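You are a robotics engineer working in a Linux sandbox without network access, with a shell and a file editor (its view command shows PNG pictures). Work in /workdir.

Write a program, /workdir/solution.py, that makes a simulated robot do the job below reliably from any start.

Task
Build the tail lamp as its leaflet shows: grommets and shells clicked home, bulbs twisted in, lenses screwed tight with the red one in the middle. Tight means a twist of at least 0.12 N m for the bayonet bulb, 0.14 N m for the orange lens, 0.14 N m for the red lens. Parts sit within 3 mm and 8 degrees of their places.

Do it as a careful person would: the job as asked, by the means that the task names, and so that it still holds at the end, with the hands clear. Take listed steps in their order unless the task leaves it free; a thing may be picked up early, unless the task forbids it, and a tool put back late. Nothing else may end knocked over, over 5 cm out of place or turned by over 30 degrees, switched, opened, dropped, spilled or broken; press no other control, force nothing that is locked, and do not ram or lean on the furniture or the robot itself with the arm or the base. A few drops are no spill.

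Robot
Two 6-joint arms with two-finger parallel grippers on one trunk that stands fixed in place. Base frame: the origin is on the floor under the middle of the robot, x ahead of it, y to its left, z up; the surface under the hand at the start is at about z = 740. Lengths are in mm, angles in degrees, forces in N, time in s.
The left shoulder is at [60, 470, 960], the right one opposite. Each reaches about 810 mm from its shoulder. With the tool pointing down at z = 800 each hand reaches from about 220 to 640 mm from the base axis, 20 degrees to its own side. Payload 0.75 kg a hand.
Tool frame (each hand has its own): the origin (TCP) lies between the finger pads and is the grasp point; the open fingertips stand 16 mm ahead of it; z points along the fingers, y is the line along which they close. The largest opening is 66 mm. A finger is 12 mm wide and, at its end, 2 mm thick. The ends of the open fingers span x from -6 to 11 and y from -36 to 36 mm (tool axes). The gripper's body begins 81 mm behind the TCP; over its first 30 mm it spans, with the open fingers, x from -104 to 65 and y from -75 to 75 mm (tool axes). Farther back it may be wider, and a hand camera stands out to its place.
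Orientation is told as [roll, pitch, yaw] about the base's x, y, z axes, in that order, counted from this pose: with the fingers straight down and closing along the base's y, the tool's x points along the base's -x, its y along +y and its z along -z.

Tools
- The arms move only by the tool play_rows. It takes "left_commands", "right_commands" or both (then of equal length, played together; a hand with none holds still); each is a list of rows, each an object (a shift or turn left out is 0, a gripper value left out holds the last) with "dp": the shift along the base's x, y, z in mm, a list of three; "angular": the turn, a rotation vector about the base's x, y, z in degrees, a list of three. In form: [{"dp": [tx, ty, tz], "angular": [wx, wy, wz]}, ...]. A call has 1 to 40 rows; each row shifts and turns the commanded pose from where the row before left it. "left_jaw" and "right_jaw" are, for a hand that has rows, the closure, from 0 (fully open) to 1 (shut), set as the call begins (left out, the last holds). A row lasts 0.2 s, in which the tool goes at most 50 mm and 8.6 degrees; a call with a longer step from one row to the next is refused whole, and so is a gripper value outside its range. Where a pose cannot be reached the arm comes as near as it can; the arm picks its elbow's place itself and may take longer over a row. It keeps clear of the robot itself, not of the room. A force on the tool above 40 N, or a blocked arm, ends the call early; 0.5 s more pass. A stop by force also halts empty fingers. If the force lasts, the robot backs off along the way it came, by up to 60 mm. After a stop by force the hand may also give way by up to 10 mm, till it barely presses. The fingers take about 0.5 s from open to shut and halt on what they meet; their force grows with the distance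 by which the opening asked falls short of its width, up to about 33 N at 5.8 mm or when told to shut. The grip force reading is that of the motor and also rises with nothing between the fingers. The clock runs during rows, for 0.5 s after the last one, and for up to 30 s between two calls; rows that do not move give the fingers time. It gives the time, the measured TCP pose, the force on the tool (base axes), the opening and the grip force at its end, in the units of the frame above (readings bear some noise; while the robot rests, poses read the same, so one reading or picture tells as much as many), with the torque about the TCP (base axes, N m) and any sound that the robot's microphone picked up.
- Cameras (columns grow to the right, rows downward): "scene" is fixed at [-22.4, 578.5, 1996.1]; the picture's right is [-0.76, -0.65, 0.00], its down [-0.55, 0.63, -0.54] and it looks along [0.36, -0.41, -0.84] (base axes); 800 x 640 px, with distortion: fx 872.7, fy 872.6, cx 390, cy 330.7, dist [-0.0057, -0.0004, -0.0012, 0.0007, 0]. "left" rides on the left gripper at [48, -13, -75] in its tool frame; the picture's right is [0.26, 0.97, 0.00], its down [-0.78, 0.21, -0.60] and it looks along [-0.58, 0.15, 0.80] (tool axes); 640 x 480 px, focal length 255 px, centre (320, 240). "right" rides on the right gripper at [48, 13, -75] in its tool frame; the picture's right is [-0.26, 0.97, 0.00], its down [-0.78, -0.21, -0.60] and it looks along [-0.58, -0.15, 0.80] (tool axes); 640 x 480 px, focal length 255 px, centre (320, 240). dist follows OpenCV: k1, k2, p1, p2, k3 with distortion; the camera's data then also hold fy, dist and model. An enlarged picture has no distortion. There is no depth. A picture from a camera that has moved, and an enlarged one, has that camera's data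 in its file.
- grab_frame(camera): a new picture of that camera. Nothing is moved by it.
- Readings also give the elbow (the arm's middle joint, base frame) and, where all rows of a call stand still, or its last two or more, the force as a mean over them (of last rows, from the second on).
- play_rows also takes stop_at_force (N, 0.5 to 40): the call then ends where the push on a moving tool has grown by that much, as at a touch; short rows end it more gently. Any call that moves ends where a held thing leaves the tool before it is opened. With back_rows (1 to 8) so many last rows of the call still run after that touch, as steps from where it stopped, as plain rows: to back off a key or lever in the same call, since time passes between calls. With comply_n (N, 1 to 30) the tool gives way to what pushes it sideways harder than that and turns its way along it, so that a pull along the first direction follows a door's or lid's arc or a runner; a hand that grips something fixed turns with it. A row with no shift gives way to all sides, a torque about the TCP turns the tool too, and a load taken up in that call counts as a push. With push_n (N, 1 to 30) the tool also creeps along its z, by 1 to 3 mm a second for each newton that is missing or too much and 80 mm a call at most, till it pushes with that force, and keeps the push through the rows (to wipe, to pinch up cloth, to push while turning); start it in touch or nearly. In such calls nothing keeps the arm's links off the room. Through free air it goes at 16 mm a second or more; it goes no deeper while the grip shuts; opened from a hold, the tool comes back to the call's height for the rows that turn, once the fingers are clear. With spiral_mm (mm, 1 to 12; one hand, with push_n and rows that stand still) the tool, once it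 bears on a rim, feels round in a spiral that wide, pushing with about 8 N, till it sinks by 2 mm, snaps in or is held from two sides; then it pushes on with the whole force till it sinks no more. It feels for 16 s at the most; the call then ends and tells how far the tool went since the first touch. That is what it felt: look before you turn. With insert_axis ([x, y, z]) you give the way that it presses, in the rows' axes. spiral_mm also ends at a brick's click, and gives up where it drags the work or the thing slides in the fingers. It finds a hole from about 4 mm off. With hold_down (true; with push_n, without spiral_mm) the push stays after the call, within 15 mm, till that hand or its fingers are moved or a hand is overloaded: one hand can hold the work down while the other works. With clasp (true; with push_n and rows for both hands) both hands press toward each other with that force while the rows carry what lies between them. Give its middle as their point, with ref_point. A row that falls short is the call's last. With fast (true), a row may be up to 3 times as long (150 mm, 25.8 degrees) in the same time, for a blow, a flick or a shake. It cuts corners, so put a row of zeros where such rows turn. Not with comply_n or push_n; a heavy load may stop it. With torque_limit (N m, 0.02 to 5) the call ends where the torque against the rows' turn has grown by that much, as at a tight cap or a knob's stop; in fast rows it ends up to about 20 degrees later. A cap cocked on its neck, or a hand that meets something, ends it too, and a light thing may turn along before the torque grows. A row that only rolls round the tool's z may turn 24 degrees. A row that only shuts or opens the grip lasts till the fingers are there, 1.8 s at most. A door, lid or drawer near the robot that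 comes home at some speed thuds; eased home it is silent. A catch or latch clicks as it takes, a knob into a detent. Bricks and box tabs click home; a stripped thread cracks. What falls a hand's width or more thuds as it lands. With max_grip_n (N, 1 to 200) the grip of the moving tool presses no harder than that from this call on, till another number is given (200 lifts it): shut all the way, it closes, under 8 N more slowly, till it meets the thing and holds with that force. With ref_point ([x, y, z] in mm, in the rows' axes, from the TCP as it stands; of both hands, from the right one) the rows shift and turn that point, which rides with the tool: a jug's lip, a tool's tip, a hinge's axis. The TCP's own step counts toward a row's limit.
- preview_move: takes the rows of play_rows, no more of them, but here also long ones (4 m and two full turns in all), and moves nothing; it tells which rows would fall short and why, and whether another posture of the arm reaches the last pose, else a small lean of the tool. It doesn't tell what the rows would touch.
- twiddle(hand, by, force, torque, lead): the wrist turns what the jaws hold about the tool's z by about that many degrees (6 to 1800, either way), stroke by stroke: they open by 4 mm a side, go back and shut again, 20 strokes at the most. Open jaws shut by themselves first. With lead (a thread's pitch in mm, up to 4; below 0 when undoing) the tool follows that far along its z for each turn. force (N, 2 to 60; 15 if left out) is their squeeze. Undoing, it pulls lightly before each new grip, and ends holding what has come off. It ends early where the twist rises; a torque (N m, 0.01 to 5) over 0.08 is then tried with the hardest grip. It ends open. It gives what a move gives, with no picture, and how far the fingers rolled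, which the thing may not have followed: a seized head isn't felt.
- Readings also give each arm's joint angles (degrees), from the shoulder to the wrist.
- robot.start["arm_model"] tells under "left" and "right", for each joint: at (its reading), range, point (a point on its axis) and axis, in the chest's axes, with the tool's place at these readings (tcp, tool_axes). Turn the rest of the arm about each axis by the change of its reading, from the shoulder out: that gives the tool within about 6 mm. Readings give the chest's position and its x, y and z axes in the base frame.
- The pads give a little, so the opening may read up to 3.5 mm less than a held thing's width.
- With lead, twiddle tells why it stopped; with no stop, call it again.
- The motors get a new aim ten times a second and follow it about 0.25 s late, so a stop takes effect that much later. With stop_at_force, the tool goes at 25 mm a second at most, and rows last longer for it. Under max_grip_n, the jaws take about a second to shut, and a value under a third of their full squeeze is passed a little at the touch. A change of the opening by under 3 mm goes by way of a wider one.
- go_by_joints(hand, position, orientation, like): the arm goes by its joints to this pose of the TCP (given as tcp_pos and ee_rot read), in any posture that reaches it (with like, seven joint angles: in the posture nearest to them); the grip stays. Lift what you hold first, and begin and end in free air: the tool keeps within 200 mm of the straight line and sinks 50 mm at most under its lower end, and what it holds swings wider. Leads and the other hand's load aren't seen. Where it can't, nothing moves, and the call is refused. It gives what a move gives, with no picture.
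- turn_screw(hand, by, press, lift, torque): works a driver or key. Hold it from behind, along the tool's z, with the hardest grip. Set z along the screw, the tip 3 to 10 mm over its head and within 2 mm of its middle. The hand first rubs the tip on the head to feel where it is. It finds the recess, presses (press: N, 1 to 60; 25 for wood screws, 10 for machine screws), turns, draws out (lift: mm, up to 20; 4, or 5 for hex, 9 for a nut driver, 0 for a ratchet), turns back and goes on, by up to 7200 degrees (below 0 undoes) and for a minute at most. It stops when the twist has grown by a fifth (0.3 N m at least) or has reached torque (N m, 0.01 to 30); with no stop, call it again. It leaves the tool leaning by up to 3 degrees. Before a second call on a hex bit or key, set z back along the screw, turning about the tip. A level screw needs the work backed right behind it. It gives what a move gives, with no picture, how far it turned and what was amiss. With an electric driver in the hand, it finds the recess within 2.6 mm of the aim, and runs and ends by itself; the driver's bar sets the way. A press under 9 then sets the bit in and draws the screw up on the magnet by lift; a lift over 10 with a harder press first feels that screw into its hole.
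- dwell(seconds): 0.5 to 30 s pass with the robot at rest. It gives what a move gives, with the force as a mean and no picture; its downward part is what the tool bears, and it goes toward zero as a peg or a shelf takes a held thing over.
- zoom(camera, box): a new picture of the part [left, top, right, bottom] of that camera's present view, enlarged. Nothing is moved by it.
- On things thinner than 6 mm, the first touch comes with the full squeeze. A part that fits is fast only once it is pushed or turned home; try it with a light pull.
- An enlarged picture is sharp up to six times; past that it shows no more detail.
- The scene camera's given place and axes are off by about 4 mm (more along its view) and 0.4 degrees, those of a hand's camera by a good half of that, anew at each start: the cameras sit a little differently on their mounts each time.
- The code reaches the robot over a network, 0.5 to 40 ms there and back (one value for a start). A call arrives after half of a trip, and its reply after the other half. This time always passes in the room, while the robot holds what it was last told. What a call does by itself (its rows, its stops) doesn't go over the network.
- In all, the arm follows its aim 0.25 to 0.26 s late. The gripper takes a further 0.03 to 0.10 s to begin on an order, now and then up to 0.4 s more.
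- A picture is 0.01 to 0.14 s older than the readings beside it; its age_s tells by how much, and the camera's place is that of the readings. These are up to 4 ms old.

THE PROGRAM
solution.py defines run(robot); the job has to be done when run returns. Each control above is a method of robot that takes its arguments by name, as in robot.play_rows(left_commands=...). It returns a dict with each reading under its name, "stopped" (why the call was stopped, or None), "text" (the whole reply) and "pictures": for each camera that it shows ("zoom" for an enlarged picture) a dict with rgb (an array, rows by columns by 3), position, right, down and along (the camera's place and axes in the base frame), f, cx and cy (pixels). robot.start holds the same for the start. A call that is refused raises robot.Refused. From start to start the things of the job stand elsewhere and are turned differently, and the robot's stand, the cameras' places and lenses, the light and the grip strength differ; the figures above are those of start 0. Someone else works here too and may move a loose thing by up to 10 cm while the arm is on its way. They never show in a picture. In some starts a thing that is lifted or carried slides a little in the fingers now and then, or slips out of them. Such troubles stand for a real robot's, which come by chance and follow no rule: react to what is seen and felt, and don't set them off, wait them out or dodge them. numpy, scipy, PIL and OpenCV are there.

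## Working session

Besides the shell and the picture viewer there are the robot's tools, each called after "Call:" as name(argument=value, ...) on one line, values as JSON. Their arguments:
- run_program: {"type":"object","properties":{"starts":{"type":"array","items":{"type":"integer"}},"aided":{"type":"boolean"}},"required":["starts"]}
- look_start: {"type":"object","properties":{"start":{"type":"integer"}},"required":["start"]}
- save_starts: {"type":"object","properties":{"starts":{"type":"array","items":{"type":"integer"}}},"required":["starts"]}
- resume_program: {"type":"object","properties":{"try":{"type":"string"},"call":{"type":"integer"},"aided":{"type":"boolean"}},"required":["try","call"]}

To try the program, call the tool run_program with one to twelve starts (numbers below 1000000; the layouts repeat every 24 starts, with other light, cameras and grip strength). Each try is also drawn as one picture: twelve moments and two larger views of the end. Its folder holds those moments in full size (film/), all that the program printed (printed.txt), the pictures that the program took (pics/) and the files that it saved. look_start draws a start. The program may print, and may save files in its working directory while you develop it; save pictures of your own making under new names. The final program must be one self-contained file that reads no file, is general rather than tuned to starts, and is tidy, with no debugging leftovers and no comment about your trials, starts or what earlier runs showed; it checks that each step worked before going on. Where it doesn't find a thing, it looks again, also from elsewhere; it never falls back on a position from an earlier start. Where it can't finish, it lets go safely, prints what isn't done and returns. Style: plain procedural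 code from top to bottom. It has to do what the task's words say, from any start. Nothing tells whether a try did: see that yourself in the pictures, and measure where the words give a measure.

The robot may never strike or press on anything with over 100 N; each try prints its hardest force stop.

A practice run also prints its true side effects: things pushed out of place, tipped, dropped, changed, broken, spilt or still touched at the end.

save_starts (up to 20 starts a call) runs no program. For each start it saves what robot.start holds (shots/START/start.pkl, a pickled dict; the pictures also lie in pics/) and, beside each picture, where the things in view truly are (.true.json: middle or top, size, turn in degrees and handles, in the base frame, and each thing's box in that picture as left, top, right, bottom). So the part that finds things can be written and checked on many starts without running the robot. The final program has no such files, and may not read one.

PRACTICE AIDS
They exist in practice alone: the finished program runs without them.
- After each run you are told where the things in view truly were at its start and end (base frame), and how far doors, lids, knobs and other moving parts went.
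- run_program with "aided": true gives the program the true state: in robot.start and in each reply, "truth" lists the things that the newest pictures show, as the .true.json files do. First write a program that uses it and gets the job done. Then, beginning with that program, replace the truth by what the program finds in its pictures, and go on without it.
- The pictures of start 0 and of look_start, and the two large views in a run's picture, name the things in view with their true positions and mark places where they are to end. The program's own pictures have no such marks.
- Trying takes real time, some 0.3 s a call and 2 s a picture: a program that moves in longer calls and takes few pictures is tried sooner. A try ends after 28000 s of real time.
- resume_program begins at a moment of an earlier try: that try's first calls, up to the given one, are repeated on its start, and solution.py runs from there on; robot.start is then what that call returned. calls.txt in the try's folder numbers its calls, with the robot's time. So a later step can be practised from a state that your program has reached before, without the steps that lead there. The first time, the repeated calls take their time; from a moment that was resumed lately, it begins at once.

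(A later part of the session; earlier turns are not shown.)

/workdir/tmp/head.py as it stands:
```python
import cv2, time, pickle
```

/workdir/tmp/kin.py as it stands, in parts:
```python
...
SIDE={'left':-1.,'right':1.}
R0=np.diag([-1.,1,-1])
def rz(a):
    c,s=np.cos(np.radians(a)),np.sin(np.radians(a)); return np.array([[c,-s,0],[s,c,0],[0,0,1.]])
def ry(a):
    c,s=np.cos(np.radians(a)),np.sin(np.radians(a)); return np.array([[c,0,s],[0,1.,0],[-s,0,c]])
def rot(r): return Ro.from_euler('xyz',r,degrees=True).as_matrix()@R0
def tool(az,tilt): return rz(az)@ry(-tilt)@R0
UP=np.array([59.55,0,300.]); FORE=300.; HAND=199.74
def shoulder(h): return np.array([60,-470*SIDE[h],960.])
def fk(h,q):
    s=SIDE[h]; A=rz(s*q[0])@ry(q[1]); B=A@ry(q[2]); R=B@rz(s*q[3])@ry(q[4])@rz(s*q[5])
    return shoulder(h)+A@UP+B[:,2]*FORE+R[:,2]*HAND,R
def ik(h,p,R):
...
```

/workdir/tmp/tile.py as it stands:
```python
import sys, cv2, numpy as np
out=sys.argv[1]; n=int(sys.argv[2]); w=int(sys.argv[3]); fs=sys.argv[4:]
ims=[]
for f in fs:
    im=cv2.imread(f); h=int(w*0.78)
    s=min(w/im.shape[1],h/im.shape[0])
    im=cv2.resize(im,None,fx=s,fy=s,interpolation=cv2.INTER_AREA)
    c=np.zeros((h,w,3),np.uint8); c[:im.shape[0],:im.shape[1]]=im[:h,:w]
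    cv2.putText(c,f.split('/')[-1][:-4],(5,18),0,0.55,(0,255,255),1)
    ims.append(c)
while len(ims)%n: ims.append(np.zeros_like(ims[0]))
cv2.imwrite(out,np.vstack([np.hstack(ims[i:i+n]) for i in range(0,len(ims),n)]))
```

```bash
cd /workdir; cat > tmp/stiff.py <<'EOF'
import sys; sys.path.insert(0,'tmp')
from kin import *
import pickle
np.set_printoptions(precision=2,suppress=True,linewidth=190)
def chain(h,q):
    s=SIDE[h]; A1=rz(s*q[0]); A=A1@ry(q[1]); B=A@ry(q[2]); C=B@rz(s*q[3]); E=C@ry(q[4]); R=E@rz(s*q[5])
    p0=shoulder(h); p1=p0+A@UP; p2=p1+B[:,2]*FORE; p=p2+R[:,2]*HAND
    ax=[np.array([0,0,s]),A1[:,1],A[:,1],s*B[:,2],C[:,1],s*E[:,2]]; pt=[p0,p0,p1,p2,p2,p2]
    return p,R,ax,pt
for s in (9,15):
    L=[l for l in pickle.load(open(f'runs/009_start{s}/log.pkl','rb')) if l['tag']=='hand']; jl=pickle.load(open(f'runs/009_start{s}/jl.pkl','rb'))
    T=[];E=[]
    for k,(h,q1,es) in enumerate(jl):
        for i in (0,1):
            r=L[2*k+i]['r']; q=ik(h,r[h+'_tcp_pos'],rot(r[h+'_ee_rot'])); p,R,ax,pt=chain(h,q)
            F=np.array(r[h+'_contact_force']); M=np.array(r[h+'_moment'])
            T.append([ax[j]@(np.cross(p-pt[j],F)/1000+M) for j in range(6)]); E.append(es[i])
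        if s==9 and k<11: print(h,q1.round(0),es[0],es[1],np.array(T[-2]),np.array(T[-1]))
    T=np.array(T);E=np.array(E)
    print('K Nm/deg',np.median((T[0::2]-T[1::2])/(E[0::2]-E[1::2]),0), 'half tq',np.median(abs(T[0::2]-T[1::2])/2,0),'mid tq',np.median((T[0::2]+T[1::2])/2,0))
st=pickle.load(open('shots/9/start.pkl','rb')); print(st['arm_model']['left']); print(st['text'][:1500])
print(L[0]['r']['text'])
EOF
python3 tmp/stiff.py
```

```text
left [46. 40. 60. -0. 80. -0.] [-0.3   1.96 -0.75 -0.05  0.48 -0.24] [-0.    0.03  0.44  0.48  1.02  0.09] [-0.09 -0.3  -1.88 -0.09 -1.6  -0.05] [ 0.27  0.34  1.59  0.14  1.36 -0.  ]
left [39. 42. 66. -0. 72. -0.] [-0.15  1.58 -0.22 -0.23  0.33 -0.35] [0.16 0.   0.75 0.25 0.63 0.12] [-0.5  -0.17 -1.8  -0.21 -1.5  -0.04] [-0.2   0.42  1.6   0.05  1.24  0.03]
left [39. 47. 62. -0. 72. 70.] [-0.31  1.73 -0.52 -0.17  0.69 -0.23] [0.15 0.16 0.03 0.27 1.2  0.05] [-0.65 -0.6  -2.02 -0.22 -1.56  0.03] [0.36 1.11 2.09 0.2  1.39 0.04]
left [ 39.  47.  62.  -0.  72. -60.] [-0.27  1.72 -0.29 -0.22  0.46 -0.13] [ 0.14 -0.03  0.43  0.18  0.96 -0.03] [-0.15 -0.25 -1.85 -0.09 -1.58  0.02] [-0.15  0.72  1.93  0.03  1.4   0.02]
left [37. 43. 70. -0. 67. 10.] [-0.16  1.48 -0.13 -0.39  0.38 -0.46] [-0.03 -0.13  0.5   0.45  1.   -0.38] [ 0.02  0.37 -1.33 -0.04 -1.28 -0.06] [-0.14  0.5   1.46  0.    1.01 -0.01]
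left [45. 45. 67.  0. 48. -0.] [-0.27  1.74 -0.31 -0.12  0.66 -0.52] [0.1  0.02 0.36 0.02 1.11 0.3 ] [ 0.34  0.75 -1.05  0.03 -1.11 -0.03] [-0.13  0.23  1.46  0.03  1.09  0.04]
left [46. 43. 77.  0. 30.  0.] [-0.25  1.52 -0.06 -0.49  0.32 -0.03] [-0.08 -0.36  0.93  0.7   0.81 -0.61] [ 0.33 -0.42 -1.8  -0.04 -1.12 -0.07] [-0.22  0.11  1.27 -0.    0.82  0.03]
left [50. 47. 73. -0. 17.  0.] [-0.31  1.67 -0.17  0.09  0.76 -0.19] [ 0.1  -0.05  0.59  0.09  1.13 -0.04] [ 0.61  0.03 -1.7  -0.02 -1.   -0.08] [-0.52 -0.24  0.81  0.    0.55  0.05]
left [ 50.  41.  74. -22.  41.  44.] [-0.18  1.46  0.06 -0.14  0.19 -0.34] [ 0.12 -0.36  0.6   0.95  0.91 -0.78] [ 1.01  0.49 -1.17  0.05 -1.11 -0.05] [-0.03  0.64  1.77  0.25  1.02  0.06]
left [ 33.  25.  94.  -0.  61. -40.] [-0.32  1.32 -0.79 -0.01  1.02 -0.29] [-0.08 -0.3   0.28  0.41  1.46 -0.22] [-0.01  0.12 -1.3  -0.04 -1.05  0.01] [0.38 0.59 1.6  0.26 0.94 0.03]
left [56. 48. 50. -0. 83. 45.] [-0.09  2.41 -1.47 -0.47  0.97 -0.32] [ 0.11 -0.16  0.56  0.06  0.63 -0.09] [-0.46 -0.27 -1.82 -0.22 -1.77 -0.01] [0.2  0.61 1.18 0.15 0.95 0.02]
K Nm/deg [ 0.65 -0.25  3.15  0.26  3.55  0.05] half tq [0.16 0.28 1.44 0.06 1.13 0.02] mid tq [-0.02  0.21 -0.   -0.01 -0.11  0.  ]
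K Nm/deg [-0.61 -0.21  3.7   0.09  4.51  0.07] half tq [0.18 0.36 1.55 0.06 1.31 0.02] mid tq [ 0.06  0.28 -0.03  0.01 -0.12 -0.  ]
{'at': [39.59, 3.23, 0.0, 84.74, -0.04, 92.96, 39.43], 'range': [[-175.0, 175.0], [-104.0, 70.0], [0.0, 0.0], [2.0, 178.0], [-175.0, 175.0], [-105.0, 126.0], [-175.0, 175.0]], 'point': [[60.0, 470.0, -48.0], [60.0, 470.0, 0.0], [60.0, 470.0, 0.0], [118.9, 421.3, 296.2], [272.9, 293.9, 303.2], [349.9, 230.3, 306.7], [348.6, 231.4, 202.0]], 'axis': [[0.0, 0.0, -1.0], [0.6373, 0.7706, 0.0], [0.0, 0.0, 0.0], [0.6373, 0.7706, 0.0], [-0.7701, 0.6369, -0.0353], [0.6373, 0.7706, 0.0008], [0.0121, -0.011, 0.9999]], 'slides': [False, False, False, False, False, False, False], 'tcp': [347.6, 232.5, 107.0], 'tool_axes': [[-0.9999, 0.0018, 0.0113], [0.002, 0.9999, 0.011], [-0.0113, 0.011, -0.9999]]}
time: 0.0
left_tcp_pos: [347.5, 232.4, 1067.1]
left_ee_rot: [0.6, 0.6, -0.1]
left_contact_force: [0.1, -1.0, -0.2]
left_moment: [0.0, 0.03, -0.06]
left_finger_gap: 66.0
left_grasp_force: 0.1
left_joint angles: [39.6, 3.2, 0.0, 84.7, 0.0, 93.0, 39.4]
left_elbow: [118.5, 419.6, 1259.0]
right_tcp_pos: [337.0, -103.5, 1018.8]
right_ee_rot: [-0.7, 0.5, 0.3]
right_contact_force: [0.1, -0.4, -0.4]
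right_moment: [0.02, 0.0, 0.0]
right_finger_gap: 65.9
right_grasp_force: 0.0
right_joint angles: [52.9, 20.9, 0.0, 69.2, 0.0, 90.8, 52.6]
right_elbow: [157.6, -339.6, 1219.7]
chest position: [0.0, -0.1, 960.1]
chest axes: [[1.0, -0.0002, 0.0], [0.0002, 1.0, 0.0], [0.0, 0.0, 1.0]]
time: 13.1
left_tcp_pos: [424.3, 81.0, 894.9]
left_ee_rot: [-1.1, 2.7, -45.5]
left_contact_force: [4.6, -4.9, -1.4]
left_moment: [-0.06, -0.1, -0.02]
left_finger_gap: 66.0
left_grasp_force: 0.2
left_joint angles: [46.5, 42.4, 0.0, 56.7, 1.1, 83.7, 0.8]
left_elbow: [230.2, 292.7, 1142.7]
right_tcp_pos: [278.1, -349.7, 954.6]
right_ee_rot: [-0.4, 0.9, 0.4]
right_contact_force: [1.8, 1.2, 0.6]
right_moment: [-0.12, 0.07, 0.01]
right_finger_gap: 66.0
right_grasp_force: 0.1
right_joint angles: [28.8, -16.2, 0.0, 127.8, 0.1, 69.4, 28.4]
right_elbow: [37.0, -483.8, 1266.9]
left joints allow a turn about the tool's z of: [170.0, -170.0]
chest position: [-0.1, 0.1, 960.0]
chest axes: [[1.0, 0.0, 0.0], [0.0, 1.0, 0.0], [0.0, 0.0, 1.0]]
```

```bash
cd /workdir; cat tmp/kin.py tmp/head.py > solution.py; cat >> solution.py <<'EOF'
np.set_printoptions(precision=2,suppress=True,linewidth=200)
def run(robot):
    cmd={h:[np.array(robot.start[h+'_tcp_pos']),R0.copy()] for h in ('left','right')}
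    log=[]
    def meas(h,r): return ik(h,r[h+'_tcp_pos'],rot(r[h+'_ee_rot']))
    def rows(h,qs,tag='',**kw):
        out=[]
        for q in qs:
            p,R=fk(h,q); out.append(dict(dp=(p-cmd[h][0]).tolist(),angular=Ro.from_matrix(R@cmd[h][1].T).as_rotvec(degrees=True).tolist())); cmd[h]=[p,R]
        r=robot.play_rows(**{h+'_commands':out},**kw)
        if r['stopped']: print(r['stopped'])
        log.append(dict(tag=tag,h=h,qc=ik(h,*cmd[h]),q=meas(h,r),F=np.r_[r[h+'_contact_force'],r[h+'_moment']],t=r['time']))
        return r
    def go(h,p,R,tag='',n=None,**kw):
        q0=ik(h,*cmd[h]); q1=ik(h,p,R); d=q1-q0
        n=n or int(max(np.linalg.norm(p-cmd[h][0])/30,abs(d).sum()/7))+1
        return rows(h,[q0+d*(i+1)/n for i in range(n)],tag,**kw)
    def az(h,p):
        d=np.array(p)-shoulder(h); return np.degrees(np.arctan2(d[1],d[0]))
    go('right',[280,-350,950],tool(0,0))
    h='left'
    for t,da in ((0,0),(35,0),(30,45)):
        p=np.array([380,50,800.]); R=tool(az(h,p)+da,t)
        go(h,p+[0,0,60],R,left_jaw=1)
        go(h,p-[0,0,25],R,n=12)
        for z in (765,760,755,750,745,740,735,730,725,720,730,740,750,760,770):
            go(h,np.r_[p[:2],z],R,tag=f'{t}_{da}',n=4); r=rows(h,[ik(h,*cmd[h])]*4,f'{t}_{da}s')
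            l=log[-1]; print(t,z,np.array(r['left_tcp_pos']),l['q']-l['qc'],l['F'])
        go(h,p+[0,0,60],R)
    pickle.dump(log,open('log.pkl','wb'))
EOF
```

```text
(no output)
```

Call:
run_program(starts=[9])

```text
start 9: the program crashed; ended at 76 s after 49 calls; force stops 1, the hardest at 40 N; side effects: none; picture: runs/010_start9/film.png
truly, at the start (base frame, mm): coil spring middle [419.0, 331.0, 755.0], turned -75.0 degrees; brown rivet disc middle [475.0, 346.0, 759.0], turned -75.0 degrees; chrome reflector middle [552.0, -158.0, 747.0], turned -100.0 degrees; coil spring middle [435.0, 273.0, 755.0], turned -5.0 degrees; brown rivet disc middle [491.0, 288.0, 759.0], turned -50.0 degrees; chrome reflector middle [618.0, -274.0, 747.0], turned -93.0 degrees; coil spring middle [450.0, 215.0, 755.0], turned 65.0 degrees; brown rivet disc middle [506.0, 231.0, 759.0], turned -25.0 degrees; chrome reflector middle [534.0, -314.0, 747.0], turned -82.0 degrees; holder shell middle [531.0, 361.0, 767.0], turned -75.0 degrees; bayonet bulb middle [466.0, -178.0, 762.0], turned -101.0 degrees; orange lens middle [699.0, -255.0, 774.0], turned -98.0 degrees; holder shell middle [547.0, 304.0, 767.0], turned -75.0 degrees; bayonet bulb middle [457.0, -222.0, 762.0], turned -101.0 degrees; red lens middle [619.0, -44.0, 774.0], turned -89.0 degrees; holder shell middle [562.0, 246.0, 767.0], turned -75.0 degrees
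truly, at the end (base frame, mm): coil spring middle [419.0, 331.0, 755.0], turned -75.0 degrees; brown rivet disc middle [475.0, 346.0, 759.0], turned -75.0 degrees; chrome reflector middle [552.0, -158.0, 747.0], turned -100.0 degrees; coil spring middle [435.0, 273.0, 755.0], turned -5.0 degrees; brown rivet disc middle [491.0, 288.0, 759.0], turned -50.0 degrees; chrome reflector middle [618.0, -274.0, 747.0], turned -93.0 degrees; coil spring middle [450.0, 215.0, 755.0], turned 65.0 degrees; brown rivet disc middle [506.0, 231.0, 759.0], turned -25.0 degrees; chrome reflector middle [534.0, -314.0, 747.0], turned -82.0 degrees; holder shell middle [531.0, 361.0, 767.0], turned -75.0 degrees; bayonet bulb middle [466.0, -178.0, 762.0], turned -101.0 degrees; orange lens middle [699.0, -255.0, 774.0], turned -98.0 degrees; holder shell middle [547.0, 304.0, 767.0], turned -75.0 degrees; bayonet bulb middle [457.0, -222.0, 762.0], turned -101.0 degrees; red lens middle [619.0, -44.0, 774.0], turned -89.0 degrees; holder shell middle [562.0, 246.0, 767.0], turned -75.0 degrees
   0.26] [-11.9   16.9   30.7    0.42   0.32   0.04]
stopped in row 4 (left hand): the force on the tool passed its limit at 40 N (the readings are from after the stop); the commanded pose is now the measured one
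0 730 [378.3  52.7 754. ] [-0.11 -2.96  0.74  0.23  2.82  0.07] [ 1.7  -2.1   0.6   0.06  0.03  0.01]
0 725 [378.4  52.7 753.9] [-0.12 -3.61  0.97  0.23  3.14  0.06] [-1.1   2.6   8.7   0.19  0.16  0.01]
0 720 [378.5  52.7 753.9] [-0.13 -4.2   1.08  0.23  3.62  0.05] [-6.7   6.8  12.3   0.09  0.13  0.06]
0 730 [377.9  53.2 753.7] [-0.07 -2.98  0.85  0.12  2.83  0.17] [-1.1   0.6   0.1  -0.08 -0.02  0.02]
0 740 [375.6  56.3 754.5] [-0.08 -1.89  0.68  0.12  3.02  0.16] [ 2.   -2.3  -3.2  -0.08 -0.02  0.04]
0 750 [375.1  56.6 762.1] [-0.05 -1.56  0.52  0.12  3.04  0.09] [ 0.7  -0.3  -2.7  -0.1  -0.07  0.05]
0 760 [375.1  56.9 771.1] [-0.07 -1.32  0.26  0.12  3.26  0.17] [ 0.2   0.3  -2.6  -0.06 -0.03  0.  ]
0 770 [376.2  55.3 782.8] [-0.06 -1.28 -0.19  0.12  3.37  0.18] [ 1.5  -2.9  -2.   -0.1  -0.03  0.01]
35 765 [379.9  51.  795.7] [ 0.04 -4.49  0.38 -1.87  4.31  2.21] [0.3  0.6  1.9  0.07 0.09 0.01]
35 760 [379.9  51.2 789.3] [ 0.01 -4.36  0.59 -1.94  3.88  2.1 ] [ 0.8  -0.1   1.2   0.08  0.01 -0.05]
35 755 [379.6  51.5 784.7] [ 0.02 -4.5   0.72 -2.15  3.99  2.31] [-1.   -0.1   1.7   0.08  0.04 -0.02]
35 750 [379.3  51.8 779.8] [ 0.03 -4.6   0.85 -2.41  4.05  2.58] [-0.5  -0.7   1.8   0.1   0.06 -0.03]
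35 745 [379.1  52.  774.2] [-0.01 -4.58  1.01 -1.27  3.87  1.42] [0.6  0.5  0.5  0.06 0.06 0.02]
35 740 [378.7  52.5 768.9] [ 0.04 -4.64  1.19 -3.29  3.86  3.47] [-1.7   1.1   1.5   0.04  0.04  0.  ]
Traceback (most recent call last):
  File "solution.py", line 54, in run
    go(h,np.r_[p[:2],z],R,tag=f'{t}_{da}',n=4); r=rows(h,[ik(h,*cmd[h])]*4,f'{t}_{da}s')
    ~~^^^^^^^^^^^^^^^^^^^^^^^^^^^^^^^^^^^^^^^^
  File "solution.py", line 44, in go
    return rows(h,[q0+d*(i+1)/n for i in range(n)],tag,**kw)
  File "solution.py", line 37, in rows
    r=robot.play_rows(**{h+'_commands':out},**kw)
Refused: row 1 steps farther than a row can; nothing moved
```

```bash
cd /workdir; head -14 runs/010_start9/printed.txt; cat runs/010_start9/calls.txt | sed -n 1,22p | cut -c1-200
```

```text
0 765 [378.8  51.4 767.6] [ 0.01 -0.23 -0.11  0.    0.94  0.11] [ 0.5  -0.6   2.4   0.04  0.09  0.03]
0 760 [378.5  51.9 762.3] [ 0.   -0.31  0.13  0.    0.79  0.1 ] [0.   0.   0.9  0.03 0.08 0.03]
0 755 [378.2  52.4 756.9] [-0.   -0.45  0.49  0.    0.46  0.09] [ 0.9  -0.8   1.3   0.01  0.02  0.02]
0 750 [377.4  53.4 753.8] [ 0.   -0.7   0.6   0.    0.91  0.1 ] [-5.6   6.9   8.7   0.01  0.05  0.05]
0 745 [377.5  53.4 753.8] [ 0.03 -1.26  0.62 -0.11  1.44  0.18] [-5.3   6.9  17.    0.23  0.18  0.05]
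0 740 [377.7  53.4 753.7] [ 0.01 -1.86  0.77 -0.11  1.79  0.17] [-10.4   12.4   24.3    0.28   0.26   0.01]
0 735 [377.8  53.4 753.7] [ 0.   -2.43  0.83 -0.11  2.3   0.26] [-11.9   16.9   30.7    0.42   0.32   0.04]
stopped in row 4 (left hand): the force on the tool passed its limit at 40 N (the readings are from after the stop); the commanded pose is now the measured one
0 730 [378.3  52.7 754. ] [-0.11 -2.96  0.74  0.23  2.82  0.07] [ 1.7  -2.1   0.6   0.06  0.03  0.01]
0 725 [378.4  52.7 753.9] [-0.12 -3.61  0.97  0.23  3.14  0.06] [-1.1   2.6   8.7   0.19  0.16  0.01]
0 720 [378.5  52.7 753.9] [-0.13 -4.2   1.08  0.23  3.62  0.05] [-6.7   6.8  12.3   0.09  0.13  0.06]
0 730 [377.9  53.2 753.7] [-0.07 -2.98  0.85  0.12  2.83  0.17] [-1.1   0.6   0.1  -0.08 -0.02  0.02]
0 740 [375.6  56.3 754.5] [-0.08 -1.89  0.68  0.12  3.02  0.16] [ 2.   -2.3  -3.2  -0.08 -0.02  0.04]
0 750 [375.1  56.6 762.1] [-0.05 -1.56  0.52  0.12  3.04  0.09] [ 0.7  -0.3  -2.7  -0.1  -0.07  0.05]
1 5.3 s play_rows
2 9.7 s play_rows
3 12.6 s play_rows
4 13.9 s play_rows
5 15.2 s play_rows
6 16.5 s play_rows
7 17.8 s play_rows
8 19.1 s play_rows
9 20.5 s play_rows
10 21.8 s play_rows
11 23.1 s play_rows
12 24.4 s play_rows
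13 25.7 s play_rows
14 27.0 s play_rows
15 28.4 s play_rows
16 29.7 s play_rows
17 31.0 s play_rows
18 32.2 s play_rows
19 33.5 s play_rows
20 34.8 s play_rows
21 36.1 s play_rows
22 37.5 s play_rows
```

```bash
cd /workdir; cat tmp/fing2.py | head -50; python3 - <<'EOF'
import pickle
L=pickle.load(open('runs/008_start21/log.pkl','rb'))
print([(i,l['tag'],l['h']) for i,l in enumerate(L)])
p=L[0]['pic']; print({k:v for k,v in p.items() if k!='rgb'})
EOF
ls runs/008_start21/pics | head -50 | tr '\n' ' '
```

```text
import sys; sys.path.insert(0,'tmp')
from vis0 import *
from kin import *
import pickle
from scipy.optimize import least_squares
from scipy.sparse import lil_matrix
np.set_printoptions(precision=2,suppress=True,linewidth=170)
MC={'left':np.array([47.7,-12.7,-75.1]),'right':np.array([47.7,12.7,-75.1])}
MR={'left':rz(165.15)@ry(36.65)@rz(-90),'right':rz(-165.15)@ry(36.65)@rz(-90)}
V=[]; keys=[]
for s in range(24):
    d=pickle.load(open(f'shots/{s}/start.pkl','rb'))
    for h in ('left','right'):
        keys.append((s,h)); V.append((len(keys)-1,h,66.,d['pictures'][h]))
for l in pickle.load(open('runs/008_start21/log.pkl','rb')):
    if l['h'] and l['r'][l['h']+'_finger_gap']>10: V.append((keys.index((21,l['h'])),l['h'],l['r'][l['h']+'_finger_gap'],l['pic']))
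G=[grey(v[3]) for v in V]
# A, B, C, O, K  (x, y off the pad, z)
X0=np.array([[9.2,-.6,12.2],[0,-.8,11.4],[-16,-.8,-42],[8.8,.7,13.2],[16,16,-30.]])
def samp(X,gap,h):
    S=[]
    for sd in (-1,1):
        f=lambda v:np.array([v[0],sd*(gap/2+v[1]),v[2]]); A,B,C,O,K=map(f,X)
        inner=sd*(MC[h][1]-sd*gap/2)<-12
        n=[line(A+.2*(B-A),A+.8*(B-A),[0,0,1],1,5),line(B+.04*(C-B),C,[-1,0,0.3],1,20),line(O+.04*(K-O),K,[0,sd,0],1,20)]
        if not inner: n[0][:,9]=9; n[1][:,9]=9
        S+=n
    return np.vstack(S)
def pose(m,h):
    C=MR[h]@Ro.from_rotvec(m[3:],degrees=True).as_matrix(); return C.T,-C.T@(MC[h]+m[:3])
def mk(x): return np.array([[x[0],x[3],x[2]],[x[1],x[3],x[2]],[x[4],x[5],-42],[x[0],x[6],x[2]],[x[7],x[8],-30]])
x0=np.array([8.2,-1,14,0,-20,4,1.5,16.5,21]); x=x0.copy(); M=np.zeros((len(keys),6)); sg=np.array([1.5,1.5,1.5,.2,.2,.2])
for rng in (12,12,8,8,5,5,3,3,2,2):
    H=np.zeros((9+M.size,)*2); b=np.zeros(9+M.size); allr=[]
    for (k,h,gap,p),g in zip(V,G):
        S=samp(mk(x),gap,h); e,n,w,ok=search(p,g,S,*pose(M[k],h),rng*(2 if p['f']>300 else 1)); w[S[:,9]==9]=0
        def f(v):
            R,t=pose(v[9:],h); return ((proj(p,samp(mk(v),gap,h)[:,:3]@R.T+t)-e)*n).sum(1)
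        v=np.r_[x,M[k]]; r=f(v); J=np.array([(f(v+1e-3*d)-r)/1e-3 for d in np.eye(15)]).T
        W=w/(1+(r/(rng/4))**2)/(rng/4)**2/3; idx=np.r_[np.arange(9),9+6*k+np.arange(6)]
        H[np.ix_(idx,idx)]+=J.T@(J*W[:,None]); b[idx]+=J.T@(W*r); allr+=list(r[w>.3])
    pw=np.r_[np.full(9,.1),np.tile(1/sg**2,len(keys))]; d=-np.linalg.solve(H+np.diag(pw),b+pw*np.r_[x-x0,M.ravel()])
    x+=d[:9]; M+=d[9:].reshape(-1,6); print(rng,x,np.median(np.abs(allr)).round(2),M.mean(0),M.std(0))
X=mk(x)
print(M[keys.index((21,'left'))],M[keys.index((21,'right'))])
ims=[]
for i in (0,3,48,49,51,53):
    k,h,gap,p=V[i]; im=(255*(p['rgb'][:,:,::-1]/255)**.6).astype('u1').copy(); R,t=pose(M[k],h); S=samp(X,gap,h); S=S[S[:,9]!=9]
    for u in proj(p,S[:,:3]@R.T+t): cv2.circle(im,(int(round(u[0])),int(round(u[1]))),1,(0,255,0),-1)
    ims.append(im)
[(0, 'spring', None), (1, 'disc', None), (2, 'shell', None), (3, 'refl', None), (4, 'lens', None), (5, 'bulb', None), (6, 'sock', None), (7, 'fing', 'left'), (8, 'fingz', 'left'), (9, 'fing', 'left'), (10, 'fing', 'left'), (11, 'fing', 'left'), (12, 'fingz', 'left'), (13, 'fing', 'left'), (14, 'fing', 'right'), (15, 'fingz', 'right'), (16, 'fing', 'right'), (17, 'fing', 'right'), (18, 'fing', 'right'), (19, 'fingz', 'right'), (20, 'fing', 'right')]
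{'position': array([ 186.6,  825.3, 1217.6]), 'right': array([-0.9572, -0.2894,  0.    ]), 'down': array([-0.1197,  0.3957, -0.9105]), 'along': array([ 0.2635, -0.8716, -0.4134]), 'f': 7644.9, 'cx': 761.8, 'cy': -1258.7, 'age_s': 0.059}
000_left.json 000_left.png 000_right.json 000_right.png 000_scene.json 000_scene.png 001_zoom.json 001_zoom.png 002_zoom.json 002_zoom.png 003_zoom.json 003_zoom.png 004_zoom.json 004_zoom.png 005_zoom.json 005_zoom.png 006_zoom.json 006_zoom.png 007_zoom.json 007_zoom.png 011_left.json 011_left.png 012_zoom.json 012_zoom.png 014_left.json 014_left.png 016_left.json 016_left.png 018_left.json 018_left.png 019_zoom.json 019_zoom.png 022_left.json 022_left.png 027_right.json 027_right.png 028_zoom.json 028_zoom.png 030_right.json 030_right.png 032_right.json 032_right.png 034_right.json 034_right.png 035_zoom.json 035_zoom.png 038_right.json 038_right.png 
```

```bash
cd /workdir; P=runs/008_start21/pics; python3 tmp/tile.py tmp/a.png 3 520 $P/001_zoom.png $P/002_zoom.png $P/003_zoom.png $P/004_zoom.png $P/006_zoom.png $P/007_zoom.png $P/011_left.png $P/014_left.png $P/018_left.png
```

```text
(no output)
```

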